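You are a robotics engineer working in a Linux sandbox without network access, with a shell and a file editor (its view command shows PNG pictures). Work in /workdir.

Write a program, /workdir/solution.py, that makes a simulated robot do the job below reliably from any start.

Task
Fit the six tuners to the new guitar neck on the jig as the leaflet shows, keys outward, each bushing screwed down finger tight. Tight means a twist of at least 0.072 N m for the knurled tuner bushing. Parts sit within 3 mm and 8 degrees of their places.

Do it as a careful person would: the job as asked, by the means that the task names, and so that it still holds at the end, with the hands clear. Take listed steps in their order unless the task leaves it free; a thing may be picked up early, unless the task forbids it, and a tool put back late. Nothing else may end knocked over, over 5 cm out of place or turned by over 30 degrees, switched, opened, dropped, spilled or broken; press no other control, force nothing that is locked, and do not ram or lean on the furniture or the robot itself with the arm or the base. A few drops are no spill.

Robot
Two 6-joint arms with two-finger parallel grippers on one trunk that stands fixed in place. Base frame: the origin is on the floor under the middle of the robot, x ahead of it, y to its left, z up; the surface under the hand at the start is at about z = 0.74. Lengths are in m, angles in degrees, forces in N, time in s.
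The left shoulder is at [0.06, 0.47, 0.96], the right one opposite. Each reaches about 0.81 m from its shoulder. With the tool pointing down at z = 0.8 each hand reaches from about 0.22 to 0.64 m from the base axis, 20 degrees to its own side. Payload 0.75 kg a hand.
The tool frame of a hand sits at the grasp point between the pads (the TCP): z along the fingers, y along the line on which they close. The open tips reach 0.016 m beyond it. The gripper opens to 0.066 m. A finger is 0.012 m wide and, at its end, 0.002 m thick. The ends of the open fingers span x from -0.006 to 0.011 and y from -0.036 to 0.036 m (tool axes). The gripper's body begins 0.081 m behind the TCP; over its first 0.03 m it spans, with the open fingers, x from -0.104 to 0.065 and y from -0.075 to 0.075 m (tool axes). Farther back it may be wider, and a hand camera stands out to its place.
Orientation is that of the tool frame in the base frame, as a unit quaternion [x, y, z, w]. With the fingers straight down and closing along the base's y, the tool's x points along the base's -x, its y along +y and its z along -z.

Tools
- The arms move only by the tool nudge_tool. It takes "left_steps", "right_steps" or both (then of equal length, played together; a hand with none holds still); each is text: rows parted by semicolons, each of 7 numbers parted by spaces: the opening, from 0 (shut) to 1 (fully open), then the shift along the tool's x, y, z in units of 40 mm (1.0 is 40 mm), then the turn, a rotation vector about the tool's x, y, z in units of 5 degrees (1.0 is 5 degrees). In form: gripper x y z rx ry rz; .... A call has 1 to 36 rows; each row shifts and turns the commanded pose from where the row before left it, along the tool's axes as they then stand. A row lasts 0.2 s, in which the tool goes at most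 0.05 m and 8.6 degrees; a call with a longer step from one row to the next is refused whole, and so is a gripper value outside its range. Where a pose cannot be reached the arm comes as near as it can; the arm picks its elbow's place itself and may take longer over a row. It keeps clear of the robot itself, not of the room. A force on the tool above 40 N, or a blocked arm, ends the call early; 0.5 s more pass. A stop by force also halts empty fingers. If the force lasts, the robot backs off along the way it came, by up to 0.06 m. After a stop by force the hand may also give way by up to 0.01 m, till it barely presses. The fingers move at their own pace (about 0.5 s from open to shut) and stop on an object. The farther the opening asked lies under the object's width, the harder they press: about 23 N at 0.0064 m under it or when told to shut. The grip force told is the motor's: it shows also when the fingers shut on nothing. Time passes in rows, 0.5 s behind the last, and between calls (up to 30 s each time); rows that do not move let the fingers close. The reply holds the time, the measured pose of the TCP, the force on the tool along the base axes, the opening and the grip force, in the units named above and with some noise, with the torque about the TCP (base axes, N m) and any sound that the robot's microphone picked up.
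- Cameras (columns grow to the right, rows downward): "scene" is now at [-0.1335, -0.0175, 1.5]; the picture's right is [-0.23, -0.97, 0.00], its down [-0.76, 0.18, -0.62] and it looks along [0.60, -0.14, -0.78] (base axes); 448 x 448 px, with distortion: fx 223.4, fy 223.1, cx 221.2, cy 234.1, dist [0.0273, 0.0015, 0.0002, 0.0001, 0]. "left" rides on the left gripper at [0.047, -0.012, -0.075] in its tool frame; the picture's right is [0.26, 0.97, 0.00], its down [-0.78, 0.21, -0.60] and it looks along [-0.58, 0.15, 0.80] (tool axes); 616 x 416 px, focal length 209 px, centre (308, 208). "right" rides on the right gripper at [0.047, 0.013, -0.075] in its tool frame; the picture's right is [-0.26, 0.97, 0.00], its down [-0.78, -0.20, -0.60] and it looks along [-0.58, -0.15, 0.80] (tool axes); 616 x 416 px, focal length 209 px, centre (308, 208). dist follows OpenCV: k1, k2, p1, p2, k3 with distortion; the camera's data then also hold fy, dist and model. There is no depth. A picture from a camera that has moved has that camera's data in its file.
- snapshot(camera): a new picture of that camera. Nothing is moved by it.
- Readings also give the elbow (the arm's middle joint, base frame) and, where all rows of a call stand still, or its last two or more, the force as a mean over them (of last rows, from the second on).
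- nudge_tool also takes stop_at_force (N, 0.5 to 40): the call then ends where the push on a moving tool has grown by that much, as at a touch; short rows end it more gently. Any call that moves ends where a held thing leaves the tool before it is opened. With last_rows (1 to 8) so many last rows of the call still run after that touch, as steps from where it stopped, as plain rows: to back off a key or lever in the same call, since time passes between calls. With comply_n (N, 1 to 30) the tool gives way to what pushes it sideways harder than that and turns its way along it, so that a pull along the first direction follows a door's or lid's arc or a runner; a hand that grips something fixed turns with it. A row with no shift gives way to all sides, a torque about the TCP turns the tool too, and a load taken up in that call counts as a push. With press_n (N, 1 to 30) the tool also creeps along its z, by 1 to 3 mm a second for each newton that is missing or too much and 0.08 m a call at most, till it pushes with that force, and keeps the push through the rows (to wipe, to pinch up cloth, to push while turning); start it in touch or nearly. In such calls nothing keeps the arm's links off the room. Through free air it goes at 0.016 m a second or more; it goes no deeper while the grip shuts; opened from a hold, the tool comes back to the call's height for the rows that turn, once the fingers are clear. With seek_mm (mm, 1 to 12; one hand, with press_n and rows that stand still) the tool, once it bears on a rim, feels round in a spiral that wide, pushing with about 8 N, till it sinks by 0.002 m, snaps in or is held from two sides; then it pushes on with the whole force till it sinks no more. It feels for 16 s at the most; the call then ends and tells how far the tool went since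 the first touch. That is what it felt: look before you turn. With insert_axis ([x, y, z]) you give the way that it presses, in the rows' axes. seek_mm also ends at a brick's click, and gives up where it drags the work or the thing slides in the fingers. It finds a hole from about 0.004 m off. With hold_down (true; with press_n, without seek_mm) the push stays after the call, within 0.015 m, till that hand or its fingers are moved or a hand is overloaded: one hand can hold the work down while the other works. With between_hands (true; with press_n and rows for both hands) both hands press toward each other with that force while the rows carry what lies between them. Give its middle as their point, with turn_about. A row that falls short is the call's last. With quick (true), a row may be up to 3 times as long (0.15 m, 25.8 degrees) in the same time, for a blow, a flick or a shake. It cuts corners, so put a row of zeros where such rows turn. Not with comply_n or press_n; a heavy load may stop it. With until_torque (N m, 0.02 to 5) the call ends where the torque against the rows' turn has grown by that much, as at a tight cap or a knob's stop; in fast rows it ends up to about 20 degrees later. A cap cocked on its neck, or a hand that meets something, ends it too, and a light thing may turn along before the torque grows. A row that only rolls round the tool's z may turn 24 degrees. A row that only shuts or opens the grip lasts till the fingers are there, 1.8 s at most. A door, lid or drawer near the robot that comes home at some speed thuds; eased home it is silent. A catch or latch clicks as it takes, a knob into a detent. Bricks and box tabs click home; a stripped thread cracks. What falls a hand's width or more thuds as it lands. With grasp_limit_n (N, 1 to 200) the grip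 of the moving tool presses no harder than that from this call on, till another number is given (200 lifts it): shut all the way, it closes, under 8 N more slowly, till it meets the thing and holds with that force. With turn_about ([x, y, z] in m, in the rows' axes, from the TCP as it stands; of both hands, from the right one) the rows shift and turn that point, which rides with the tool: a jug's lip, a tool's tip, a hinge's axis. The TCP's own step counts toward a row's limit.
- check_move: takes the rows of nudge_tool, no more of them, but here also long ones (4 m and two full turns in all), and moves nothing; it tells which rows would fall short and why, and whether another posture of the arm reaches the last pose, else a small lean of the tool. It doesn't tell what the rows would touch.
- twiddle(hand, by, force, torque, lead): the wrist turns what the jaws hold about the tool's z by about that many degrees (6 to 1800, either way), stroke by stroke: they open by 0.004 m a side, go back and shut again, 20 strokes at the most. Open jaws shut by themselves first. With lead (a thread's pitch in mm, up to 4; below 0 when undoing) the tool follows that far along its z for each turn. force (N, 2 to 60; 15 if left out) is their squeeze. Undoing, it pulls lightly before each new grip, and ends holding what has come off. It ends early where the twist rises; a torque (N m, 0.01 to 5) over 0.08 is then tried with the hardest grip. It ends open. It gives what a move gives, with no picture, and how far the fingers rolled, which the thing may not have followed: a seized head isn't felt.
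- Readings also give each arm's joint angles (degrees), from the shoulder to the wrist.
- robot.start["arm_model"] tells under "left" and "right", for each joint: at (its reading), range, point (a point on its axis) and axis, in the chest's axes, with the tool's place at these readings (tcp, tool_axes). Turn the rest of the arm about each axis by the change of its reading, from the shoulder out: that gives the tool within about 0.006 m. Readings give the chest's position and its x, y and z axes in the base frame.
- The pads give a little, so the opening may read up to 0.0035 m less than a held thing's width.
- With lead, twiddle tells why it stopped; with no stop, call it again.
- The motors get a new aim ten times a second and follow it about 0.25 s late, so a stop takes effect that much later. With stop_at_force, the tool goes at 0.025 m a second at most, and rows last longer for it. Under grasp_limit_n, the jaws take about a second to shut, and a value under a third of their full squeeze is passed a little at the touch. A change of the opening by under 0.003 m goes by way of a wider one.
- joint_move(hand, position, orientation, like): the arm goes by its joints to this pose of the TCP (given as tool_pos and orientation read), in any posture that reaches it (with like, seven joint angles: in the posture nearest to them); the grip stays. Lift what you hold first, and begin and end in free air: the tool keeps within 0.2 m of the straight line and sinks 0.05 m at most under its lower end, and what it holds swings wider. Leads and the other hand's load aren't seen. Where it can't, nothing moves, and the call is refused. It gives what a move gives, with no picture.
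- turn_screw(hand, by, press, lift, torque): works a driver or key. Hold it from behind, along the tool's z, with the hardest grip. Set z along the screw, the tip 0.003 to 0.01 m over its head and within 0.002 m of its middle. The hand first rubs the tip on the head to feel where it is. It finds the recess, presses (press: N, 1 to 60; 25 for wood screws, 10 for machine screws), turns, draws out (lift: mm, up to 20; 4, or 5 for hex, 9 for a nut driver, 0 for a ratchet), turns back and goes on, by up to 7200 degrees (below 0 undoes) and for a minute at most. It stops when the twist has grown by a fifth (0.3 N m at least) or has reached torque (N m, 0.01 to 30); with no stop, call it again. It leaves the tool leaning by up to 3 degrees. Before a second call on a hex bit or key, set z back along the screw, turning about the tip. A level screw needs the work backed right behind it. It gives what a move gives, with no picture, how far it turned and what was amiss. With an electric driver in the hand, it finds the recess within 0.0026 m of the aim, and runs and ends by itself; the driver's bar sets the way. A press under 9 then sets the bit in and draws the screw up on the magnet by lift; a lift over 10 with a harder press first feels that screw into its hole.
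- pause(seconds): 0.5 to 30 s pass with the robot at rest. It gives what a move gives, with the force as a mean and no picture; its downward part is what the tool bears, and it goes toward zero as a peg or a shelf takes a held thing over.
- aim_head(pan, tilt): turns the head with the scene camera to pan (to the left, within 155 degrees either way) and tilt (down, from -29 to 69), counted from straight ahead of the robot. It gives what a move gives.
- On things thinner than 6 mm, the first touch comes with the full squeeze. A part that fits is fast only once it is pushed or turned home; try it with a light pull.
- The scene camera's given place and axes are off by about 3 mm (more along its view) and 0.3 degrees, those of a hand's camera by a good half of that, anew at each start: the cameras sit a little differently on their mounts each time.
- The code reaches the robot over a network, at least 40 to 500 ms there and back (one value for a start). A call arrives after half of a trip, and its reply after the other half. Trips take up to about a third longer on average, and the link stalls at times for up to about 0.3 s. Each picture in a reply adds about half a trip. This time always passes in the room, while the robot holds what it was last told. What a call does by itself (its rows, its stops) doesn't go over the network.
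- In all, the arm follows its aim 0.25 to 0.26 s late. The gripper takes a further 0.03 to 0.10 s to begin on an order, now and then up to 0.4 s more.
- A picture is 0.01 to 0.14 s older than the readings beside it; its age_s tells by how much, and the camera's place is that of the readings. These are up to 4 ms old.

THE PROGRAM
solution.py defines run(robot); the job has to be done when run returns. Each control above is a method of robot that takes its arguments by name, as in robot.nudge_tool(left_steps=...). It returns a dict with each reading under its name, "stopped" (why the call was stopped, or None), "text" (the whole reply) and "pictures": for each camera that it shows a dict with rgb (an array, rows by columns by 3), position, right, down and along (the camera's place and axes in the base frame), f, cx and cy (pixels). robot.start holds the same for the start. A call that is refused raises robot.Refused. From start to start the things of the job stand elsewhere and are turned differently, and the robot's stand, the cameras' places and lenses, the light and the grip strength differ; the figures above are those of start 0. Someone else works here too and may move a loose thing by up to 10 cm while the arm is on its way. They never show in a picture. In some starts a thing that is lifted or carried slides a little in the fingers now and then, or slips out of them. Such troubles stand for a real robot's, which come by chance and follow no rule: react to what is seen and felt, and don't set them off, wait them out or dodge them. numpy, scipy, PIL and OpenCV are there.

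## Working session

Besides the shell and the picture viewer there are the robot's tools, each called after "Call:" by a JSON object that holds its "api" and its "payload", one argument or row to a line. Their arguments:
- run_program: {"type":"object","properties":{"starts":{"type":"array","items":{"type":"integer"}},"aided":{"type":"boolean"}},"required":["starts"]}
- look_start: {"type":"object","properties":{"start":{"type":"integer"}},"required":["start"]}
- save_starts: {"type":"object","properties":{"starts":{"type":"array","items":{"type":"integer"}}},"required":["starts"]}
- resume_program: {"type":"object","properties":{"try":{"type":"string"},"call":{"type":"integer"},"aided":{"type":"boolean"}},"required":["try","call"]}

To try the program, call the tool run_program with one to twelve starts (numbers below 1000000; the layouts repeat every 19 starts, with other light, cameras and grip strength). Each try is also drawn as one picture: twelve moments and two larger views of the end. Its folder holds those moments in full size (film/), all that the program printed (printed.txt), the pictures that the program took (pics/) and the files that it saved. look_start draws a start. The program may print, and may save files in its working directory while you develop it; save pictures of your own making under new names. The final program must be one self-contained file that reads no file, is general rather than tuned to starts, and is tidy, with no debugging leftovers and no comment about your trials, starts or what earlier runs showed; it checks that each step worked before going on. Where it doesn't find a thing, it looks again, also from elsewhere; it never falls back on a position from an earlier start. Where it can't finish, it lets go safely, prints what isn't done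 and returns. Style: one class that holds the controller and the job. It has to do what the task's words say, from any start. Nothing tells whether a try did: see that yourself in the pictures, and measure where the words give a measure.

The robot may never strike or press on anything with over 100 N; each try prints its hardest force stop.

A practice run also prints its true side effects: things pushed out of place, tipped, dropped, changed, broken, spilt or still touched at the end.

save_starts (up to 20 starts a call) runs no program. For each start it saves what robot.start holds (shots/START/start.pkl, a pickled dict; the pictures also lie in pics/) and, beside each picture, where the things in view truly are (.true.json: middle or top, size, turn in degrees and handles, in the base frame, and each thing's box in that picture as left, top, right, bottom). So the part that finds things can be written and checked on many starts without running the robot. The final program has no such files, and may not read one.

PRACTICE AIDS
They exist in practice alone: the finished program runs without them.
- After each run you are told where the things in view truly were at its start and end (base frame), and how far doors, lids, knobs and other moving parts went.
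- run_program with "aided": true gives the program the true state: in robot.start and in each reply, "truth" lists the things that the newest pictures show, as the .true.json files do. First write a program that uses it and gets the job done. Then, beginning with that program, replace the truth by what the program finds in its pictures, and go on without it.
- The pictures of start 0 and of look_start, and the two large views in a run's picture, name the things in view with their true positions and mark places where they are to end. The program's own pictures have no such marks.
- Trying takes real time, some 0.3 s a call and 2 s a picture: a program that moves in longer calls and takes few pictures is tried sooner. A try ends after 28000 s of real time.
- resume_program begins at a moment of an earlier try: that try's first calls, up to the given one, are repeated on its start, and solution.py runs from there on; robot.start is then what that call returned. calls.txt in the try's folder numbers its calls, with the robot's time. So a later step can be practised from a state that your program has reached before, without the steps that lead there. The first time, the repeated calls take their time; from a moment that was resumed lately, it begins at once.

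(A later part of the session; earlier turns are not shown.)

```bash
cd /workdir; cat src/a_base.py src/b_shapes.py
```

```text
"""Fits six tuners to a guitar neck on its jig and screws their bushings down.

The arms are soft and their readings are some degrees off, so the program measures
everything with the hand cameras: the jig, the parts board and the neck serve as
landmarks from which each arm is calibrated as it works. Poses are 4 x 4 matrices in
the base frame, in metres and radians; the shapes of things are given in millimetres.
"""
from functools import cache
from types import SimpleNamespace as Record

import cv2
import numpy as np

MM = 0.001
DEG = np.pi / 180
UP = np.array([0.0, 0.0, 1.0])
TABLE = 0.74
SAFE_HEIGHT = 0.825
HANDS = ("left", "right")


# ---------------------------------------------------------------- poses

def turn(vector):
    """The rotation matrix of a rotation vector, or of each of many."""
    vector = np.asarray(vector, float)
    if vector.ndim == 1:
        return cv2.Rodrigues(vector)[0]
    cross = np.cross(np.eye(3), vector[..., None, :])
    angle = np.linalg.norm(vector, axis=-1)[..., None, None] / np.pi
    return np.eye(3) + np.sinc(angle) * cross + np.sinc(angle / 2) ** 2 / 2 * cross @ cross


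def quaternion(rotation):
    vector = turn_vector(rotation)
    angle = np.linalg.norm(vector)
    return np.r_[vector * np.sinc(angle / (2 * np.pi)) / 2, np.cos(angle / 2)]


def turn_vector(rotation):
    """The rotation vector of a rotation matrix."""
    skew = rotation - rotation.T
    sine = np.array([skew[2, 1], skew[0, 2], skew[1, 0]]) / 2
    cosine = (np.trace(rotation) - 1) / 2
    if cosine < -0.99:
        return cv2.Rodrigues(np.ascontiguousarray(rotation))[0].ravel()
    return sine / np.sinc(np.arctan2(np.linalg.norm(sine), cosine) / np.pi)


def about(axis, angle):
    """Rotations about axis 0, 1 or 2, for one angle or an array of them."""
    angle = np.asarray(angle, float)
    result = np.zeros(angle.shape + (3, 3))
    a, b = (axis + 1) % 3, (axis + 2) % 3
    result[..., axis, axis] = 1
    result[..., a, a] = result[..., b, b] = np.cos(angle)
    result[..., b, a] = np.sin(angle)
    result[..., a, b] = -np.sin(angle)
    return result


def frame(rotation=np.eye(3), origin=(0, 0, 0)):
    rotation, origin = np.asarray(rotation, float), np.asarray(origin, float)
    pose = np.zeros(np.broadcast_shapes(rotation.shape[:-2], origin.shape[:-1]) + (4, 4))
    pose[..., :3, :3], pose[..., :3, 3], pose[..., 3, 3] = rotation, origin, 1
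    return pose


def inverse(pose):
    return np.linalg.inv(pose)


def carry(pose, points):
    """Points given in a frame (or in several), as seen from outside it."""
    points = np.asarray(points, float)
    if points.ndim == 1:
        return pose[..., :3, :3] @ points + pose[..., :3, 3]
    return points @ np.swapaxes(pose[..., :3, :3], -1, -2) + pose[..., None, :3, 3]


def shifted(pose, shift):
    return frame(pose[..., :3, :3], pose[..., :3, 3] + shift)


def stepped(pose, step):
    """A pose shifted by step[:3] and turned about its own origin by step[3:]."""
    return frame(turn(step[3:]) @ pose[:3, :3], pose[:3, 3] + step[:3])


def step_to(pose, goal):
    return np.r_[goal[:3, 3] - pose[:3, 3], turn_vector(goal[:3, :3] @ pose[:3, :3].T)]


def lever(arm):
    """Turns a step about one point into the same step about another, an arm's length away."""
    matrix = np.eye(6)
    matrix[:3, 3:] = [[0, arm[2], -arm[1]], [-arm[2], 0, arm[0]], [arm[1], -arm[0], 0]]
    return matrix


def swung(pose, vector, pivot):
    """A pose turned by a rotation vector about a point."""
    rotation = turn(vector)
    return frame(rotation @ pose[:3, :3], pivot + rotation @ (pose[:3, 3] - pivot))


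def leaning(heading, lean):
    """The tool's axes with its fingers leaning toward a heading, the camera beneath."""
    return about(2, heading) @ about(1, np.pi - np.asarray(lean))


def tilt(pose):
    return np.arccos(np.clip(pose[..., 2, 2], -1, 1))


def wrap(angle):
    return (angle + np.pi) % (2 * np.pi) - np.pi


def unit(vectors):
    return vectors / (np.linalg.norm(vectors, axis=-1, keepdims=True) + 1e-12)


def distance(a, b):
    return np.linalg.norm(np.asarray(a) - b, axis=-1)


def lattice(*axes):
    """All combinations of the given values, one to a row."""
    return np.stack(np.meshgrid(*axes, indexing="ij"), -1).reshape(-1, len(axes))


# ---------------------------------------------------------------- arms

SHOULDER = {"left": np.array([0.06, 0.47, 0.96]), "right": np.array([0.06, -0.47, 0.96])}
JOINT_SIGNS = {"left": np.array([-1, 1, 1, -1, 1, -1]), "right": np.ones(6)}
JOINT_LOW = np.array([-175, -104, 2, -175, -105, -175]) * DEG
JOINT_HIGH = np.array([175, 70, 178, 175, 126, 175]) * DEG
UPPER_ARM = np.array([0.05955, 0, 0.3])
FOREARM = 0.3
HAND_LENGTH = 0.1997
PARKING = np.array([0.25, 0, 0.03])
FULL_OPENING = 0.066
ROW_SHIFT, ROW_TURN, MOST_ROWS = 0.04, 5 * DEG, 36
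FINGERTIP = np.array([3.5, 0, 16.25]) * MM


def forward(hand, joints):
    """The tool's pose, and a point on each joint's axis with the axis itself."""
    base = about(2, joints[0])
    elbow = SHOULDER[hand] + base @ about(1, joints[1]) @ UPPER_ARM
    forearm = base @ about(1, joints[1] + joints[2])
    wrist = elbow + FOREARM * forearm[:, 2]
    rolled = forearm @ about(2, joints[3])
    tool = rolled @ about(1, joints[4]) @ about(2, joints[5])
    points = np.array([SHOULDER[hand], SHOULDER[hand], elbow, wrist, wrist, wrist])
    axes = np.array([UP, base[:, 1], base[:, 1], forearm[:, 2], rolled[:, 1], tool[:, 2]])
    return frame(tool, wrist + HAND_LENGTH * tool[:, 2]), points, axes


def jacobian(hand, joints):
    tool, points, axes = forward(hand, joints)
    return np.hstack([np.cross(axes, tool[:3, 3] - points), axes]).T


def backward(hand, tool):
    """The joint angles for one tool pose or many; not a number where out of reach."""
    wrist = tool[..., :3, 3] - HAND_LENGTH * tool[..., :3, 2] - SHOULDER[hand]
    heading = np.arctan2(wrist[..., 1], wrist[..., 0])
    upper, crank = np.linalg.norm(UPPER_ARM), np.arctan2(UPPER_ARM[0], UPPER_ARM[2])
    cosine = ((wrist ** 2).sum(-1) - upper ** 2 - FOREARM ** 2) / (2 * upper * FOREARM)
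    bend = np.arccos(np.where(abs(cosine) < 1, cosine, np.nan))
    shoulder = (np.arctan2(np.hypot(wrist[..., 0], wrist[..., 1]), wrist[..., 2]) - crank
                - np.arctan2(FOREARM * np.sin(bend), upper + FOREARM * np.cos(bend)))
    forearm = about(2, heading) @ about(1, shoulder + bend + crank)
    rest = np.swapaxes(forearm, -1, -2) @ tool[..., :3, :3]
    return np.stack([heading, shoulder, bend + crank,
                     np.arctan2(rest[..., 1, 2], rest[..., 0, 2]), tilt(rest),
                     np.arctan2(rest[..., 2, 1], -rest[..., 2, 0])], -1)


def leeway(joints):
    """How far a posture is from the limits, a straight elbow and a straight wrist."""
    low = np.array([-100, -60, 31, -100, 13, -165]) * DEG
    high = np.array([100, 69.5, 140, 100, 118, 165]) * DEG
    return np.nan_to_num(np.minimum(joints - low, high - joints).min(-1), nan=-1)


def in_rows(hand, start, goal, pace=1.0):
    """Postures from one to another, each within a share of a row's limits from the last."""
    if not np.isfinite(goal - start).all():
        return [goal]
    rates = np.array([jacobian(hand, joints) @ (goal - start) for joints in (start, (start + goal) / 2, goal)])
    shift, swing = np.linalg.norm(rates.reshape(3, 2, 3), axis=2).max(0)
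    return list(np.linspace(start, goal, int(max(shift / 0.046, swing / (8 * DEG)) / pace) + 2)[1:])


def weight_torques(hand, joints):
    """Roughly what the arm's own weight asks of each joint, in N m."""
    tool, points, axes = forward(hand, joints)
    centres = [(points[1] + points[2]) / 2, (points[2] + points[3]) / 2, carry(tool, [0, 0, -0.12])]
    torques = np.zeros(6)
    for centre, weight, count in zip(centres, (12, 12, 9), (2, 3, 5)):
        torques[:count] += (np.cross(centre - points, -weight * UP) * axes).sum(1)[:count]
    return torques


def slack(hand, joints):
    """How far the joints sag from their command, and by how much more or less friction holds them."""
    torques = weight_torques(hand, joints)
    return (np.array([0, 0.34 + 0.077 * torques[1], 0.45, 0, 0.53 * torques[4], 0]) * DEG,
            np.array([0.15, 0.5 + 0.031 * torques[1], 0.4, 0.15, 0.18, 0.15]) * DEG)


def read_joints(reply, hand):
    """The joint angles of a reply, sharpened by its finer reading of the tool's position."""
    joints = np.radians(reply[hand + "_joint angles"])[[0, 1, 3, 4, 5, 6]] * JOINT_SIGNS[hand]
    rates = jacobian(hand, joints)[:3]
    miss = reply[hand + "_tool_pos"] - forward(hand, joints)[0][:3, 3]
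    return joints + rates.T @ np.linalg.solve(rates @ rates.T + 0.02 * np.eye(3), miss)


# The errors of an arm: five terms for each joint's reading, then small steps of the base,
# the links and the flange, a part that holds only near one posture, and the camera's mount.
ARM_SPREAD = np.r_[np.array([1.2, 1.2, 1.2, 3.5, 2.5, 4]) * DEG, [0.006] * 6, [0.005] * 12,
                   [0, 0.0005, 0.001, 0.005, 0.005, 0], [6 * MM] * 3, [0.4 * DEG] * 2,
                   [1 * MM] * 3, [0.3 * DEG] * 2, [0.5 * MM] * 3, [0.15 * DEG] * 3,
                   [1.7 * MM] * 3, [0.17 * DEG] * 3] + 1e-6
JOINT_TERMS, FRAME_TERMS, LOCAL_TERMS, MOUNT_TERMS = slice(30), slice(30, 46), slice(40, 46), slice(46, 52)


def error_model(hand, joints, errors):
    """The true joint angles, a further small step of the tool, and the tool's step per error."""
    swing = joints - [0, 0.7, 1.2, 0, 0.9, 0]
    basis = np.array([np.ones(6), swing, np.sin(swing), np.cos(swing) - 1,
                      weight_torques(hand, joints) - [0, 10, 4, 0, 0, 0]])
    true = joints + (basis * errors[JOINT_TERMS].reshape(5, 6)).sum(0)
    tool, points, axes = forward(hand, true)
    rates = np.zeros((len(errors), 6))
    rates[JOINT_TERMS] = (basis[:, :, None] * jacobian(hand, true).T).reshape(30, 6)
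    rates[30:33, :3] = np.eye(3)
    rates[33:35] = np.hstack([np.cross(np.eye(3)[:2], tool[:3, 3] - points[0]), np.eye(3)[:2]])
    rates[35:38, :3] = unit(points[2] - points[1]), axes[3], axes[5]
    rates[38:40, 3:] = tool[:3, :2].T
    rates[LOCAL_TERMS] = np.eye(6)
    return true, errors[FRAME_TERMS] @ rates[FRAME_TERMS], rates.T



def nearness(joints, others):
    """How much of an arm's local errors carries over from one posture to another."""
    return np.exp(-np.sum((joints - others) ** 2) / (30 * DEG) ** 2)

# ---------------------------------------------------------------- shapes

TABLETOP, WOOD, FELT, BLUE, BLACK, ROSEWOOD, PEARL, HOLE, CORK, STEEL, CREAM, BRASS, FINGER = range(13)

# Colours against the grey table: log of red to green, of blue to green, and of brightness.
COLOURS = {TABLETOP: (0, 0, 0), WOOD: (0.2, -0.38, 0.3), FELT: (-0.51, -0.26, -0.32),
           BLUE: (-0.3, 0.45, -0.4), BLACK: (0.13, -0.15, -1.35), ROSEWOOD: (0.22, -0.12, -0.46),
           PEARL: (0.03, -0.08, 0.7), HOLE: (0.2, -0.15, -1.6), CORK: (0.28, -0.45, 0.1)}

# The blend of red, green and blue that falls at the outer edge of a material; where it is
# zero, any change of colour counts.
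CONTRAST = np.zeros((13, 3))
CONTRAST[[WOOD, FELT, BLUE]] = (1.4, 0, -1.4), (-1, 0.3, 0), (-1, -0.3, 0.5)
CONTRAST[[BLACK, HOLE, FINGER]] = -0.4
CONTRAST[PEARL] = 0.4


def ring(radius, corners=16):
    angles = np.arange(corners) * 2 * np.pi / corners
    return radius * np.c_[np.cos(angles), np.sin(angles)]


def oblong(x0, x1, y0, y1):
    (x0, x1), (y0, y1) = sorted((x0, x1)), sorted((y0, y1))
    return np.array([(x0, y0), (x1, y0), (x1, y1), (x0, y1)], float)


def rounded(length, width, radius):
    centres = oblong(-1, 1, -1, 1)[[2, 3, 0, 1]] * [length / 2 - radius, width / 2 - radius]
    arc = ring(radius, 12)
    return np.vstack([centre + arc[np.arange(3 * k, 3 * k + 4) % 12] for k, centre in enumerate(centres)])


def block(outline, low, high, stuff, spacing=2, top=None, pose=np.eye(4), edges="top side foot"):
    """A convex block over an outline (in mm), with points along the edges that can be tracked."""
    count = len(outline)
    lower = np.c_[outline, np.full(count, low)] * MM
    upper = np.c_[outline if top is None else top, np.full(count, high)] * MM
    sides = unit(np.cross(np.roll(lower, -1, 0) - lower, upper - lower))
    samples = [np.zeros((0, 12))]
    for k in range(count):
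        after = (k + 1) % count
        for kind, start, end, other in (("top", upper[k], upper[after], UP),
                                        ("foot", lower[k], lower[after], -UP),
                                        ("side", lower[k], upper[k], sides[k - 1])):
            if kind in edges:
                number = max(1, round(distance(start, end) / (spacing * MM)))
                points = start + ((np.arange(number) + 0.5) / number)[:, None] * (end - start)
                samples.append(np.c_[points, np.tile(np.r_[unit(end - start), sides[k], other], (number, 1))])
    samples = np.vstack(samples).reshape(-1, 4, 3) @ pose[:3, :3].T
    samples[:, 0] += pose[:3, 3]
    normals = np.vstack([sides, UP, -UP]) @ pose[:3, :3].T
    offsets = np.r_[(sides * lower).sum(1), high * MM, -low * MM] + normals @ pose[:3, 3]
    return Record(samples=samples, normals=normals, offsets=offsets, stuff=stuff,
                  corners=carry(pose, np.vstack([lower, upper])), flat=high - low < 0.2)


def patch(outline, height, stuff, spacing=2):
    """A mark that lies flat on a surface."""
    return block(outline, height - 0.05, height + 0.05, stuff, spacing, edges="top")


def shape(*blocks):
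    samples = np.vstack([b.samples for b in blocks])
    solid = [b for b in blocks if not b.flat]
    return Record(blocks=solid, patches=[b for b in blocks if b.flat],
                  points=samples[:, 0], tangents=samples[:, 1], faces=samples[:, 2:],
                  stuff=np.concatenate([np.full(len(b.samples), b.stuff) for b in blocks]),
                  flat=np.concatenate([np.full(len(b.samples), b.flat) for b in blocks]),
                  normals=np.vstack([b.normals for b in solid]),
                  offsets=np.concatenate([b.offsets for b in solid]),
                  firsts=np.cumsum([0] + [len(b.offsets) for b in solid[:-1]]),
                  corners=np.vstack([b.corners for b in solid]), outlines={})


def cast(body, eye, points):
    """Where the rays from an eye through points first meet a shape (1 is at the point), and on what."""
    rates = (points - eye) @ body.normals.T
    ways = (body.offsets - body.normals @ eye) / np.where(rates == 0, 1e-12, rates)
    enter = np.maximum.reduceat(np.where(rates < 0, ways, -np.inf), body.firsts, axis=1)
    leave = np.minimum.reduceat(np.where(rates < 0, np.inf, ways), body.firsts, axis=1)
    enter = np.where((enter < leave) & (enter > 0), enter, np.inf)
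    first = enter.min(1)
    stuff = np.array([b.stuff for b in body.blocks])[enter.argmin(1)]
    return first, np.where(np.isfinite(first), stuff, TABLETOP)


def outline(body, eye):
    """The edge points of a shape that show from an eye (all in the shape's frame)."""
    sight = eye - body.points
    facing = (body.faces * sight[:, None]).sum(2) > 0
    rim = facing[:, 0] != facing[:, 1]
    sharp = (body.faces[:, 0] * body.faces[:, 1]).sum(1) < 0.6
    index = np.flatnonzero(np.where(body.flat, facing[:, 1], rim | (facing.all(1) & sharp)))
    first = cast(body, eye, body.points[index])[0]
    index = index[(1 - first) * np.linalg.norm(sight[index], axis=1) < 0.3 * MM]
    points, stuff, flat = body.points[index], body.stuff[index], body.flat[index]
    outward = unit(np.cross(body.tangents[index], sight[index]))
    away = np.where(flat[:, None], body.faces[index, 0], body.faces[index].sum(1))
    outward *= np.sign((outward * away).sum(1))[:, None]
    behind = cast(body, eye, points + 0.4 * MM * outward)[1]
    return Record(points=points, tangents=body.tangents[index], outward=outward, stuff=stuff,
                  border=flat | (behind != stuff))


def some(edges, chosen):
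    return Record(**{name: values[chosen] for name, values in vars(edges).items()})


# The jig's frame lies on the table under its middle, with y toward the pockets.
JIG_TOP, POCKET_WALL = 20, 3
POCKETS = [(side * 24, 257 - 42 * row) for side in (1, -1) for row in range(3)]


def jig_shape():
    blocks = [block(oblong(-50, 50, -315, 315), 0, JIG_TOP, WOOD, 6, edges="top")]
    for x, y in POCKETS:
        out = np.sign(x)
        walls = [oblong(-13.5, 13.5, end * 11.5, end * 14.5) for end in (-1, 1)]
        walls += [oblong(out * 10.5, out * 13.5, end * 5.6, end * 11.5) for end in (-1, 1)]
        walls += [oblong(-out * 10.5, -out * 13.5, -11.5, 11.5)]
        blocks += [block(wall + (x, y), JIG_TOP, JIG_TOP + POCKET_WALL, BLUE, 3, edges="top foot") for wall in walls]
    blocks += [block(oblong(side * 28.5, side * 40.5, -306, -266), JIG_TOP, 37, CORK, edges="") for side in (-1, 1)]
    return shape(*blocks, block(oblong(-28.5, 28.5, -306, -266), JIG_TOP, 27, CORK, edges=""))


BOARD_TOP = 12
PEGS = lattice((-105, -64), (-52, 0, 52))


def board_shape():
    return shape(block(oblong(-135, 135, -90, 90), 0, BOARD_TOP, WOOD, edges=""),
                 patch(oblong(-130, 130, -85, 85), BOARD_TOP, FELT, 4),
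                 *[block(ring(3, 8) + peg, BOARD_TOP, BOARD_TOP + 6, WOOD, edges="") for peg in PEGS])


# The neck's frame lies between the two holes nearest its tip, level with its back.
NECK_REST, HEAD_TOP, FRETBOARD_TOP = 27, 18.8, 25


def neck_shape():
    half = np.array([(21.4, -126.8), (36.9, -103.8), (41, 33.4), (30, 41.7)])
    frets = -132 - 630 * (1 - 2 ** (-np.arange(22) / 12))
    blocks = [block(np.vstack([half, (0, 47.6), half[::-1] * (-1, 1)]), 4, HEAD_TOP, BLACK, 4, edges="top"),
              block([(27.7, -588), (21.4, -132), (-21.4, -132), (-27.7, -588)], 0, FRETBOARD_TOP, ROSEWOOD, 6, edges="top"),
              block(oblong(-21.4, 21.4, -132, -126.8), 4, 26.5, PEARL, 4, edges="top"),
              patch(np.array([(5.6, 27), (0, 37), (-5.6, 27), (0, 17)]), HEAD_TOP, PEARL)]
    blocks += [patch(ring(5.1, 10) + (x, y - POCKETS[0][1]), HEAD_TOP, HOLE, 4) for x, y in POCKETS]
    blocks += [patch(oblong(-18, 18, y - 0.9, y + 0.9), FRETBOARD_TOP, PEARL, 12) for y in frets[1:]]
    blocks += [patch(ring(3.3, 8) + (0, frets[k - 1:k + 1].mean()), FRETBOARD_TOP, PEARL, 4) for k in (3, 5, 7, 9, 15, 17, 19)]
    return shape(*blocks)


# A tuner stands on the middle of its housing, with x toward the key and z up the post.
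HOUSING_TOP, POST_TOP = 11, 40


def tuner_shape():
    along_key = frame([[0, 0, 1], [1, 0, 0], [0, 1, 0]], [0, 0, 6 * MM])
    return shape(block(rounded(19.7, 21.7, 3.4), 0, HOUSING_TOP - 0.3, STEEL, 2.5),
                 block(ring(3.8, 12), HOUSING_TOP - 0.3, 17, STEEL, 3, edges="side"),
                 block(ring(2.3, 12), 17, POST_TOP, STEEL, 2.5, edges="top side"),
                 block(ring(1.3, 8), 10, 23, STEEL, 3, pose=along_key, edges="side"),
                 block(rounded(14, 19, 5.8) + (30, 0), 4.5, 7.5, CREAM, 2.5, edges="top foot"))


# A bushing stands on the end of its sleeve, with z toward its knurled head.
SLEEVE_TOP, BUSHING_TOP = 8, 15


def bushing_shape():
    return shape(block(ring(3.7), 0, SLEEVE_TOP, BRASS, edges="foot side"),
                 block(ring(7.5, 24), SLEEVE_TOP, SLEEVE_TOP + 1, BRASS, edges="foot"),
                 block(ring(7.1, 24), SLEEVE_TOP + 1, BUSHING_TOP, BRASS, edges="top side"),
                 patch(ring(2.65, 12), BUSHING_TOP, HOLE),
                 block(ring(2.8, 12), -0.05, 0.05, HOLE, edges="top", pose=frame(about(0, np.pi))))


def finger_shape(opening):
    """Both fingers in the tool's frame, at an opening in metres."""
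    blocks = []
    for side in (-1, 1):
        def section(x0, x1, inner, outer):
            return oblong(x0, x1, side * (opening / MM / 2 + inner), side * (opening / MM / 2 + outer))
        middle, shoulder = section(-18.3, 17.7, 4.8, 22.1), section(-25, 26, 4.8, 27)
        blocks += [block(middle, -30, 16.25, FINGER, 1.5, section(-1.4, 8.5, 0.07, 1.5), edges="top side"),
                   block(shoulder, -46, -30, FINGER, top=middle, edges=""),
                   block(shoulder, -66, -46, FINGER, edges=""),
                   block(section(-20, 20, 4.8, 28), -81, -66, FINGER, edges="")]
    return shape(*blocks)


def gripper_shape(hand):
    """A hand behind its fingers, in the tool's frame."""
    side = -12.5 if hand == "left" else 12.5
    return shape(block(oblong(-25, 26, -75, 75), -105, -81, FINGER, 8),
                 block(oblong(33, 66, side - 16, side + 16), -97, -61, FINGER, 6),
                 block(oblong(-104, 35, -36, 36), -145, -99, FINGER, 8),
                 block(oblong(-40, 40, -40, 40), -230, -145, FINGER, 12))


def skin(body, spacing):
    """Points all over the blocks of a shape."""
    points = []
    for item in body.blocks:
        corners = item.corners.reshape(2, 2, 2, 3)
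        corners = np.stack([corners[:, 0], corners[:, 1, ::-1]], 1)
        counts = [2 + int(np.linalg.norm(np.diff(corners, axis=k), axis=-1).max() / spacing) for k in range(3)]
        shares = lattice(*[np.linspace(0, 1, count) for count in counts])
        shares = shares[((shares == 0) | (shares == 1)).any(1)]
        points.append(np.einsum("ni,nj,nk,ijkp->np", *np.stack([1 - shares.T, shares.T], -1), corners))
    return np.vstack(points)


GRIPPERS = {hand: gripper_shape(hand) for hand in HANDS}


def arm_blocks(hand, tool, joints):
    """Blocks that enclose an arm, and the pose in which they are given."""
    points = carry(inverse(tool), forward(hand, joints)[1][1:4])
    cube = lattice(*[(-0.04, 0.04)] * 3)
    return GRIPPERS[hand].blocks + finger_shape(FULL_OPENING).blocks + [Record(corners=np.vstack([a + cube, b + cube])) for a, b in zip(points, points[1:])], tool


SHAPES = dict(jig=jig_shape(), board=board_shape(), neck=neck_shape(), tuner=tuner_shape(), bushing=bushing_shape())
SHAPES["stand"] = shape(block(oblong(-44, 44, -565, -20), -NECK_REST, 5, WOOD, edges=""))
SHAPES["leaflet"] = shape(*[block(oblong(126 + 10 * k, 400, -200, 400), 0, 30 + 35 * k, PEARL, edges="") for k in range(7)])
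LANDMARKS = ("jig", "board", "neck")


# Where the fingers pinch each kind of part, and how thick it is there.
PINCH_POINT = dict(tuner=np.array([0, 0, 28 * MM]), bushing=np.array([0, 0, 11.8 * MM]))
PINCH_WIDTH = dict(tuner=4.6 * MM, bushing=14.2 * MM)
GRIP_MARGIN = 14 * MM

# How each kind of part lies when it is on its side.
LYING = dict(tuner=frame(about(0, 90 * DEG), [0, 10 * MM, 11 * MM]), bushing=frame(about(1, 90 * DEG), [-10 * MM, 0, 7.5 * MM]))

MAP_CORNER, MAP_SIZE = np.array([0, -0.85]), (1000, 1700)


def cells(points):
    """The cells of the terrain's map that lie under points."""
    return np.clip(((points[..., :2] - MAP_CORNER) / MM).astype(np.int32), 0, np.int32(MAP_SIZE) - 1)


@cache
def hand_points(hand, opening):
    """Points on a hand that must stay clear of things, and by how much."""
    fingers = skin(finger_shape(opening), 5 * MM)
    fingers = fingers[(fingers[:, 2] > -25 * MM) | (abs(fingers[:, 0]) > 17 * MM)]
    points = np.vstack([fingers[(fingers[:, 2] > -25 * MM) | (np.arange(len(fingers)) % 3 == 0)], GRIPPERS[hand].points])
    return points, np.clip((FINGERTIP[2] - points[:, 2]) / 15, 0, 4 * MM)


def grasp_set(kind):
    """Tool poses in a part's frame, as grasps by their turns about the part's axis, and their costs."""
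    leans = np.array([10, 20, 28, 35, 41, 46, 51, 56, 66, 78, 90, 102] + [114, 124, 129, 134, 140, 160] * (kind == "bushing"))
    leans = np.r_[0, leans, -leans] * DEG
    depth = 7.5 if kind == "tuner" else 3.2
    pinches = np.array([(0, depth, 0), (2.4, 2.8, 0.5), (-2.4, 2.8, 0.5)])
    lean, pinch, azimuth = lattice(leans, np.arange(3), np.arange(24) * 15 * DEG).T
    aside, depth, costs = pinches[pinch.astype(int)].T
    contact = FINGERTIP + np.c_[aside, 0 * aside, -depth] * MM
    poses = frame(leaning(azimuth, lean), PINCH_POINT[kind]) @ frame(origin=-contact)
    if kind == "bushing":
        return Record(poses=poses.reshape(-1, 24, 4, 4), costs=costs[::24])
    tips = hand_points("left", PINCH_WIDTH[kind] + GRIP_MARGIN)[0], hand_points("left", PINCH_WIDTH[kind])[0]
    tips = np.vstack([points[points[:, 2] > -25 * MM] for points in tips])
    tuner = shape(*[SHAPES[kind].blocks[k] for k in (0, 1, 4)])
    free = [np.maximum.reduceat(carry(pose, tips) @ tuner.normals.T - tuner.offsets, tuner.firsts, axis=1).min() > 0.7 * MM
            for pose in poses]
    return Record(poses=poses[free, None], costs=costs[free])


GRASPS = {kind: grasp_set(kind) for kind in PINCH_POINT}
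```

```bash
cd /workdir; cat src/c_vision.py src/d_sense.py
```

```text
# ---------------------------------------------------------------- pictures

def make_view(picture):
    """A picture with its camera's data and an empty mask of what is hidden in it."""
    axes = np.array([picture["right"], picture["down"], picture["along"]], float).T
    left, _, right = np.linalg.svd(axes)
    image = np.asarray(picture["rgb"], np.float32)
    return Record(image=image, pose=frame(left @ right, picture["position"]),
                  focal=picture["f"], centre=np.array([picture["cx"], picture["cy"]]) - 0.5,
                  hidden=np.zeros(image.shape[:2], np.uint8))


def project(view, points):
    local = (points - view.pose[:3, 3]) @ view.pose[:3, :3]
    return local[..., :2] * (view.focal / np.maximum(local[..., 2:], 1e-3)) + view.centre


def pixel_indices(view, poses, points):
    """Where the points of a shape fall in the flattened picture, for each of many poses."""
    lens = np.array([[view.focal, 0, view.centre[0] + 0.5, 0], [0, view.focal, view.centre[1] + 0.5, 0], [0, 0, 1, 0]])
    matrices = (lens @ inverse(view.pose) @ poses).astype(np.float32).swapaxes(0, 1)
    column, row, depth = matrices @ np.c_[points, np.ones(len(points))].T.astype(np.float32)
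    scale, (height, width) = 1 / np.maximum(depth, 1e-3), view.hidden.shape
    return np.clip(row * scale, 0, height - 1).astype(np.int32) * width + np.clip(column * scale, 0, width - 1).astype(np.int32)


def rays(view, pixels):
    flat = (np.asarray(pixels, float) - view.centre) / view.focal
    return np.concatenate([flat, np.ones(flat.shape[:-1] + (1,))], -1) @ view.pose[:3, :3].T


def on_level(view, pixels, height):
    """The points at a height that show at these pixels."""
    ray = rays(view, pixels)
    return view.pose[:3, 3] + ray * ((height - view.pose[2, 3]) / np.minimum(ray[..., 2], -1e-3))[..., None]


def sample(image, pixels):
    """The image's values at a two-dimensional array of pixel positions."""
    return cv2.remap(image, np.clip(pixels, -9, 9999).astype(np.float32), None, cv2.INTER_LINEAR,
                     borderMode=cv2.BORDER_REPLICATE)


def shows(view, pixels, hidden=None):
    hidden = view.hidden if hidden is None else hidden
    height, width = hidden.shape
    column, row = np.moveaxis(np.clip(pixels, 0, (width - 1, height - 1)).round().astype(int), -1, 0)
    return (column > 1) & (column < width - 2) & (row > 1) & (row < height - 2) & (hidden[row, column] == 0)


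def paint(canvas, view, blocks, pose, value=None, grow=0):
    """Fills the pixels that blocks cover, with a value or with their material."""
    eye, along = view.pose[:3, 3], view.pose[:3, 2]
    for item in blocks:
        corners = carry(pose, item.corners)
        depth = (corners - eye) @ along - 5 * MM
        if depth.min() < 0:
            near, far = lattice(np.flatnonzero(depth < 0), np.flatnonzero(depth >= 0)).T
            share = (depth[far] / (depth[far] - depth[near]))[:, None]
            corners = np.vstack([corners[depth >= 0], corners[far] + share * (corners[near] - corners[far])])
        if len(corners):
            hull = cv2.convexHull((project(view, corners) * 8).astype(np.int32))
            colour = int(item.stuff if value is None else value)
            cv2.fillConvexPoly(canvas, hull, colour, shift=3)
            if grow:
                cv2.polylines(canvas, [hull], True, colour, 2 * grow, shift=3)


def tones(image):
    """Log of red to green, of blue to green, and of brightness."""
    red, green, blue = np.moveaxis(np.log(image + 6), -1, 0)
    return np.stack([red - green, blue - green, green], -1)


def find_edges(view, edges, pose, reach, hidden=None):
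    """Seeks a shape's edges in a picture, up to a number of pixels from where a pose puts them.

    Gives for each edge point its place, how its pixel moves with it, how far off the
    edge was found, and how distinct that edge is.
    """
    points = carry(pose, edges.points)
    pixels = project(view, points)
    seen = shows(view, pixels, hidden)
    edges, points, pixels = some(edges, seen), points[seen], pixels[seen]
    if not len(points):
        return Record(points=points, rates=points, misses=np.zeros(0), strength=np.zeros(0), stuff=edges.stuff)
    moves = (project(view, points[:, None] + 1e-5 * np.eye(3)) - pixels[:, None]) / 1e-5
    along = unit(np.einsum("nk,nkp->np", edges.tangents @ pose[:3, :3].T, moves))
    across = along[:, ::-1] * (-1, 1)
    rates = np.einsum("nkp,np->nk", moves, across)
    flip = np.sign((rates * (edges.outward @ pose[:3, :3].T)).sum(1))[:, None]
    across, rates = across * flip, rates * flip
    offsets = np.arange(-reach - 1, reach + 1.01, 0.5)
    line = pixels[:, None] + offsets[:, None] * across[:, None]
    profile = sum(sample(view.image, line + k * along[:, None]) for k in (-0.8, 0, 0.8)) / 3
    fall = profile[:, :-2] - profile[:, 2:]
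    level = profile[:, 1:-1] + 12
    brighter = (fall / level).mean(2, keepdims=True)
    colour = np.linalg.norm(fall - brighter * level, axis=2) * 2
    change = np.hypot(fall.mean(2), colour)
    blend = CONTRAST[edges.stuff] * edges.border[:, None]
    change = np.where(blend.any(1)[:, None], np.einsum("nlc,nc->nl", fall, blend), change)
    offsets, inner = offsets[2:-2], change[:, 1:-1]
    peaks = (inner >= change[:, :-2]) & (inner >= change[:, 2:]) & (inner > 0)
    contrast = inner / np.sqrt(level[:, 1:-1].mean(2) * 100)
    best = np.where(peaks, np.sqrt(abs(contrast)) * np.exp(-0.5 * (offsets / reach) ** 2), 0).argmax(1)
    each = np.arange(len(best))
    before, peak, after = (change[each, best + k] for k in range(3))
    between = 0.25 * (before - after) / np.minimum(before - 2 * peak + after, -1e-6)
    return Record(points=points, rates=rates, misses=offsets[best] + np.clip(between, -0.25, 0.25),
                  strength=np.clip(contrast[each, best] * peaks[each, best] / 0.08 - 0.25, 0, 1), stuff=edges.stuff)


def edge_rows(found, pivot):
    """How the found edges' pixels move with a step of the shape about a pivot."""
    return np.hstack([found.rates, np.cross(found.points - pivot, found.rates)])


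def edge_weights(found, reach, worth=50):
    """Weights that favour distinct, near edges and count them as so many separate ones at most."""
    weights = found.strength / (1 + (found.misses / max(reach / 3, 0.45)) ** 2) ** 2
    return weights * min(1, worth / max(weights.sum(), 1)) / max(0.35, reach / 6) ** 2


def agreement(found):
    """The share of a shape's edge points that lie on an edge of the picture."""
    return float(np.mean(found.strength * np.exp(-0.5 * (found.misses / 0.7) ** 2))) if len(found.misses) else 0.0


def surface_points(body, generator, count=700):
    """Points over a shape and round it, as seen from above, with their materials."""
    points = generator.uniform(body.corners.min(0) - 0.03, body.corners.max(0) + 0.03, (count, 3)) * (1, 1, 0)
    eye = np.array([0, 0, 100.0])
    first, stuff = cast(body, eye, points)
    points[:, 2] = np.where(np.isfinite(first), (1 - first) * eye[2], body.corners[:, 2].max() / 2)
    for mark in body.patches:
        stuff[(points @ mark.normals[:-2].T < mark.offsets[:-2]).all(1)] = mark.stuff
    return points, stuff


def resemblance(shades, stuff):
    """How much tones look like a material, be the picture dull or vivid."""
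    scale = np.float32((8, 8, 1.8))
    colour, shades = scale * np.float32(COLOURS[stuff]), scale * shades
    vividness = np.clip(shades @ colour / (colour @ colour + 1e-6), 0.6, 1.3)
    return np.exp(-((shades - vividness[..., None] * colour) ** 2 @ np.ones(3, np.float32)))


def likeness(view, grey):
    """For each material, how well each pixel speaks for it; zero where hidden."""
    shades = tones(cv2.GaussianBlur(view.image, (0, 0), 0.8)) - np.float32(grey)
    maps = np.zeros((13,) + view.hidden.shape, np.float32)
    for stuff in (WOOD, FELT, BLACK, ROSEWOOD):
        maps[stuff] = resemblance(shades, stuff) - 0.2
    maps[TABLETOP] = 0.1 - maps.max(0)
    maps[:, view.hidden > 0] = maps[:, [0, -1]] = maps[:, :, [0, -1]] = 0
    return maps.reshape(13, -1)


def edge_maps(view):
    """For eight directions, how much an edge that runs that way stands out at each pixel."""
    shades = tones(cv2.GaussianBlur(view.image, (0, 0), 0.7) + 14) * np.float32((1.5, 1.5, 1))
    across, down = (cv2.Sobel(shades, -1, *order, scale=1 / 8) for order in ((1, 0), (0, 1)))
    wide, high, mixed = (product @ np.ones(3, np.float32) for product in (across ** 2, down ** 2, across * down))
    strength = np.clip(np.sqrt(wide + high) / 0.04 - 0.3, 0, 1) * (view.hidden == 0)
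    doubled = np.arctan2(-2 * mixed, high - wide)
    maps = [strength * np.maximum(np.cos(doubled - np.float32(k * np.pi / 4)), 0) ** 2 for k in range(8)]
    maps = np.array([cv2.GaussianBlur(m, (0, 0), 1) - cv2.blur(m, (15, 15)) for m in maps])
    maps[:, [0, -1]] = maps[:, :, [0, -1]] = 0
    return maps.reshape(8, -1)


def edge_directions(view, edges, pose):
    """Which of eight ways a shape's edges run in a picture."""
    run = project(view, carry(pose, edges.points + 1e-5 * edges.tangents)) - project(view, carry(pose, edges.points))
    return (np.arctan2(run[:, 1], run[:, 0]) * 8 / np.pi).round().astype(int) % 8


def hunt(view, maps, kinds, points, pivot, spread, generator):
    """The step about a pivot, within a covariance, that lays points where the maps of their kinds are highest."""
    root = np.linalg.cholesky(spread + 1e-12 * np.eye(6))

    def scores(draws):
        steps = draws @ root.T
        pixels = pixel_indices(view, frame(turn(steps[:, 3:]), pivot + steps[:, :3]), points - pivot)
        return maps[kinds, pixels].mean(1) - 0.001 * (draws ** 2).sum(1)

    draws = generator.normal(size=(2500, 6)) * 1.2
    for jitter in (0.3, 0.2, 0.12, 0.08, 0.05, 0.03, 0.02, 0.01):
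        best = draws[np.argsort(-scores(draws))[:30]]
        pairs = generator.integers(30, size=(3, 500))
        draws = best[pairs[0]] + 0.4 * (best[pairs[1]] - best[pairs[2]]) + generator.normal(size=(500, 6)) * jitter
        draws = np.vstack([best, draws])
    return root @ best[0]


def fit_shape(view, body, pose, spread, hidden, reaches, step=np.zeros(6)):
    """A shape's pose from its edges and from a prior with this covariance; then its covariance and its fit."""
    for reach in reaches:
        now = stepped(pose, step)
        found = find_edges(view, outline(body, carry(inverse(now), view.pose[:3, 3])), now, reach, hidden)
        rows = edge_rows(found, now[:3, 3])
        weighted = rows.T * edge_weights(found, reach)
        information = weighted @ rows
        gain = spread @ inverse(np.eye(6) + information @ spread)
        step = gain @ (weighted @ found.misses + information @ step)
    return stepped(pose, step), gain, agreement(found)


def looseness(shifts, twists, axes=np.eye(3), pivot=np.zeros(3)):
    """The covariance of a pose that may shift along three axes and twist about them at a pivot beside it."""
    root = lever(-pivot) @ np.kron(np.eye(2), axes) * np.r_[np.multiply(shifts, MM), np.multiply(twists, DEG)]
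    return root @ root.T


# ---------------------------------------------------------------- the robot and its job

class Mishap(Exception):
    """A step that went wrong."""


SLOTS = dict(left=slice(0, 52), right=slice(52, 104), jig=slice(104, 110), board=slice(110, 116), neck=slice(116, 122))
GOOD_FIT, PART_FIT = 0.42, 0.35
EASY_ROUTE, REGRASP = 2.6, 1.2
FIRST_SPREAD = np.diag(np.r_[ARM_SPREAD, ARM_SPREAD, [0] * 18] ** 2)


class TunerFitter:
    def __init__(self, robot):
        self.robot, self.reply = robot, robot.start
        self.generator = np.random.default_rng(0)
        self.state, self.spread = np.zeros(len(FIRST_SPREAD)), FIRST_SPREAD.copy()
        self.surfaces = {name: surface_points(SHAPES[name], self.generator) for name in LANDMARKS}
        self.origins, self.parts, self.arms = {}, [], {}
        for hand in HANDS:
            joints = read_joints(self.reply, hand)
            mount = inverse(forward(hand, joints)[0]) @ make_view(self.reply["pictures"][hand]).pose
            self.arms[hand] = Record(mount=mount, anchor=joints, aim=joints, bias=np.zeros(6), sure=False,
                                     opening=FULL_OPENING, held=None, parked=False, watching=False)

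    # ------------------------------------------------------------ where things truly are

    def joints(self, hand):
        return read_joints(self.reply, hand)

    def tool_at(self, hand, joints):
        """The true pose of a tool at these readings, and its step per error of the arm."""
        errors = self.state[SLOTS[hand]].copy()
        errors[LOCAL_TERMS] *= nearness(joints, self.arms[hand].anchor)
        true, step, rates = error_model(hand, joints, errors)
        return stepped(forward(hand, true)[0], step), rates

    def tool(self, hand):
        return self.tool_at(hand, self.joints(hand))[0]

    def readings_for(self, hand, tool):
        """The joint readings at which a tool truly has this pose."""
        joints = backward(hand, tool)
        if np.isnan(joints).any():
            joints = backward(hand, shifted(tool, -0.03 * unit(tool[:3, 3] - SHOULDER[hand])))
        for _ in range(5):
            if not np.isfinite(joints).all():
                break
            joints = joints + np.linalg.solve(jacobian(hand, joints), step_to(self.tool_at(hand, joints)[0], tool))
        return joints

    def pose(self, name):
        return stepped(self.origins[name], self.state[SLOTS[name]])

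    def expect(self, name, pose, shift, twist, rise=0.0, rock=0.0):
        """Forgets where a landmark was and takes it to be at about this pose."""
        slot = SLOTS[name]
        self.origins[name], self.state[slot] = pose, 0
        self.spread[slot], self.spread[:, slot] = 0, 0
        self.doubt(name, shift, twist, rise, rock)

    def doubt(self, name, shift, twist, rise=0.0, rock=0.0):
        """Allows for a landmark having moved by about so much."""
        slot = SLOTS[name]
        self.spread[slot, slot] += np.diag(np.array([shift, shift, rise, rock, rock, twist]) ** 2)

    # ------------------------------------------------------------ looking

    def look(self, camera):
        """Takes a picture and learns from it where the camera and the landmarks are."""
        view = self.snapshot(camera)
        self.register(view)
        return view

    def snapshot(self, camera):
        view = make_view(self.robot.snapshot(camera=camera)["pictures"][camera])
        view.camera = camera
        if camera in HANDS:
            view.joints = backward(camera, view.pose @ inverse(self.arms[camera].mount))
            view.fingers, view.held = finger_shape(self.reply[camera + "_width"]), self.arms[camera].held
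            self.locate(view)
            paint(view.hidden, view, view.fingers.blocks, view.tool, 1, grow=4)
        for hand in HANDS:
            if hand != camera:
                paint(view.hidden, view, *arm_blocks(hand, self.tool(hand), self.joints(hand)), 1, grow=4)
        return view

    def locate(self, view):
        """Sets a view's pose from the present estimate, with its steps per term of the estimate."""
        view.steps, view.mount_steps = np.zeros((2, 6, len(self.state)))
        if view.camera == "scene":
            return
        slot = SLOTS[view.camera]
        view.tool, rates = self.tool_at(view.camera, view.joints)
        view.pose = view.tool @ stepped(self.arms[view.camera].mount, self.state[slot][MOUNT_TERMS])
        view.mount_steps[:, slot][:, MOUNT_TERMS] = np.kron(np.eye(2), view.tool[:3, :3])
        view.steps[:, slot] = lever(view.pose[:3, 3] - view.tool[:3, 3]) @ rates
        view.steps += view.mount_steps

    def landmark_steps(self, view, name):
        """How a landmark steps against a camera, about that camera, per term of the estimate."""
        steps = -view.steps
        steps[:, SLOTS[name]] += lever(view.pose[:3, 3] - self.pose(name)[:3, 3])
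        return steps

    def cover(self, view, name):
        """The pixels in which other things hide a landmark."""
        hidden = view.hidden.copy()
        for part in self.parts:
            paint(hidden, view, SHAPES[part.kind].blocks, self.place_of(part), 1, grow=2)
        if name != "neck" and "neck" in self.origins:
            paint(hidden, view, SHAPES["neck"].blocks, self.pose("neck"), 1, grow=3)
        return hidden

    def register(self, view):
        """Updates the estimate from the fingers and the landmarks in a view."""
        self.drift(view.camera, view.joints)
        view.agreement = {}
        if not view.held:
            self.state, self.spread = self.track(view, "fingers", self.state)[1:]
        for name in sorted(self.origins, key=lambda name: -self.showing(view, name)):
            if self.showing(view, name) > 0.03:
                self.register_landmark(view, name)
        self.locate(view)

    def register_landmark(self, view, name):
        """Fits the estimate to a landmark; if it is not where expected, allows for its having moved."""
        state, spread = self.state, self.spread.copy()
        view.cover = self.cover(view, name)
        best = self.track(view, name, self.match(view, name) if self.blur(view, name) > 2.5 else state)
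        if best[0] is not None and best[0] < 0.65:
            self.doubt(name, 8 * MM, 1.5 * DEG)
            again = self.track(view, name, self.match(view, name))
            if again[0] is not None and again[0] > best[0] + 0.1:
                best = again
        if best[0] is not None:
            view.agreement[name] = best[0]
        self.state, self.spread = best[1:] if view.agreement.get(name, 0) > GOOD_FIT else (state, spread)

    def track(self, view, name, guess):
        """How well the edges of a landmark or the fingers can be fitted, and the estimate that follows."""
        before, self.state = self.state, guess
        for reach in (5, 3, 2, 2):
            self.locate(view)
            if name == "fingers":
                body, pose, hidden, steps = view.fingers, view.tool, 0 * view.hidden, -view.mount_steps
            else:
                body, pose, hidden, steps = SHAPES[name], self.pose(name), view.cover, self.landmark_steps(view, name)
            eye = view.pose[:3, 3]
            found = find_edges(view, outline(body, carry(inverse(pose), eye)), pose, reach, hidden)
            rows = edge_rows(found, eye)
            weighted = rows.T * edge_weights(found, reach)
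            information = weighted @ rows
            gain = self.spread @ steps.T @ inverse(np.eye(6) + information @ steps @ self.spread @ steps.T)
            self.state = before + gain @ (weighted @ found.misses + information @ steps @ (self.state - before))
        after, self.state = self.state, before
        spread = self.spread - gain @ information @ steps @ self.spread
        return agreement(found) if len(found.misses) >= 20 else None, after, (spread + spread.T) / 2

    def match(self, view, name):
        """An estimate, within its doubt, that lays a landmark on its colours and its edges."""
        self.locate(view)
        pose, eye, steps = self.pose(name), view.pose[:3, 3], self.landmark_steps(view, name)
        edges = outline(SHAPES[name], carry(inverse(pose), eye))
        surface, stuff = self.surfaces[name]
        points = carry(pose, np.vstack([edges.points, surface]))
        kinds = np.r_[edge_directions(view, edges, pose), 8 + stuff]
        pixels = project(view, points)
        chosen = np.flatnonzero((abs(pixels - view.centre) < view.centre + 20).all(1))
        chosen = self.generator.permutation(chosen)[:600]
        doubt = steps @ self.spread @ steps.T + 1e-12 * np.eye(6)
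        step = hunt(view, self.maps(view), kinds[chosen], points[chosen], eye, doubt, self.generator)
        return self.state + self.spread @ steps.T @ np.linalg.solve(doubt, step)

    def drift(self, hand, joints):
        """Lets the local part of an arm's errors fade as the arm leaves the posture of its last picture."""
        kept = nearness(joints, self.arms[hand].anchor)
        terms = np.arange(len(self.state))[SLOTS[hand]][LOCAL_TERMS]
        self.state[terms] *= kept
        self.spread[terms] *= kept
        self.spread[:, terms] *= kept
        self.spread[terms, terms] += (1.02 - kept ** 2) * ARM_SPREAD[LOCAL_TERMS] ** 2
        self.arms[hand].anchor = joints

    def showing(self, view, name):
        """The share of a landmark's edges that lie in a view."""
        self.locate(view)
        return shows(view, project(view, carry(self.pose(name), SHAPES[name].points))).mean()

    def blur(self, view, name):
        """By how many pixels a landmark may lie off its expected place in a view."""
        self.locate(view)
        points = carry(self.pose(name), self.generator.permutation(SHAPES[name].points))
        arms = points[shows(view, project(view, points))] - view.pose[:3, 3]
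        steps = self.landmark_steps(view, name)
        spread = steps @ self.spread @ steps.T
        angles = [np.trace(lever(arm)[:3] @ spread @ lever(arm)[:3].T) / (arm @ arm) for arm in arms[:12]]
        return view.focal * np.sqrt(np.mean(angles)) if angles else 0

    def grey(self, view):
        """The tones of the bare table in a view."""
        pixels = project(view, lattice(np.arange(0.3, 0.65, 0.008), np.arange(-0.5, 0.5, 0.008), [TABLE]))
        shades = tones(sample(view.image, pixels[shows(view, pixels)][None])[0])
        middle = np.array([0, 0, np.median(shades[:, 2])])
        for width in (0.2, 0.12, 0.08, 0.06):
            weights = np.exp(-0.5 * (((shades - middle) / (width, width, 0.5)) ** 2).sum(1)) + 1e-9
            middle = weights @ shades / weights.sum()
        return middle

    def maps(self, view):
        """A view's maps of edges in eight directions, followed by those of the materials."""
        if not hasattr(view, "maps"):
            view.maps = np.vstack([2 * edge_maps(view), likeness(view, self.grey(view))])
        return view.maps

    def seek_landmark(self, view, name, guess, shift, twist):
        """Searches a scene view widely for a landmark that lies level."""
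        surface, stuff = self.surfaces[name]
        points = carry(guess, surface)
        pivot, spread = points.mean(0), np.diag([*shift, 0, 0, 0, twist]) ** 2
        step = hunt(view, self.maps(view), 8 + stuff, points, pivot, spread, self.generator)
        self.expect(name, shifted(swung(guess, step[3:], pivot), step[:3]), 12 * MM, 3 * DEG)
        view.cover = view.hidden
        fit, self.state, _ = self.track(view, name, self.match(view, name))
        self.expect(name, self.pose(name), 8 * MM, 0.8 * DEG)
        return fit or 0

    def find_landmarks(self):
        view = self.snapshot("scene")
        view.agreement = {}
        for name, middle in (("board", (0.45, 0.2, TABLE)), ("jig", (0.55, -0.2, TABLE)), ("neck", (0.4, 0.1, TABLE + NECK_REST * MM))):
            view.agreement[name] = self.seek_landmark(view, name, frame(origin=middle), (0.07, 0.11), 7 * DEG)
        self.stand = self.pose("neck")
        return view
```

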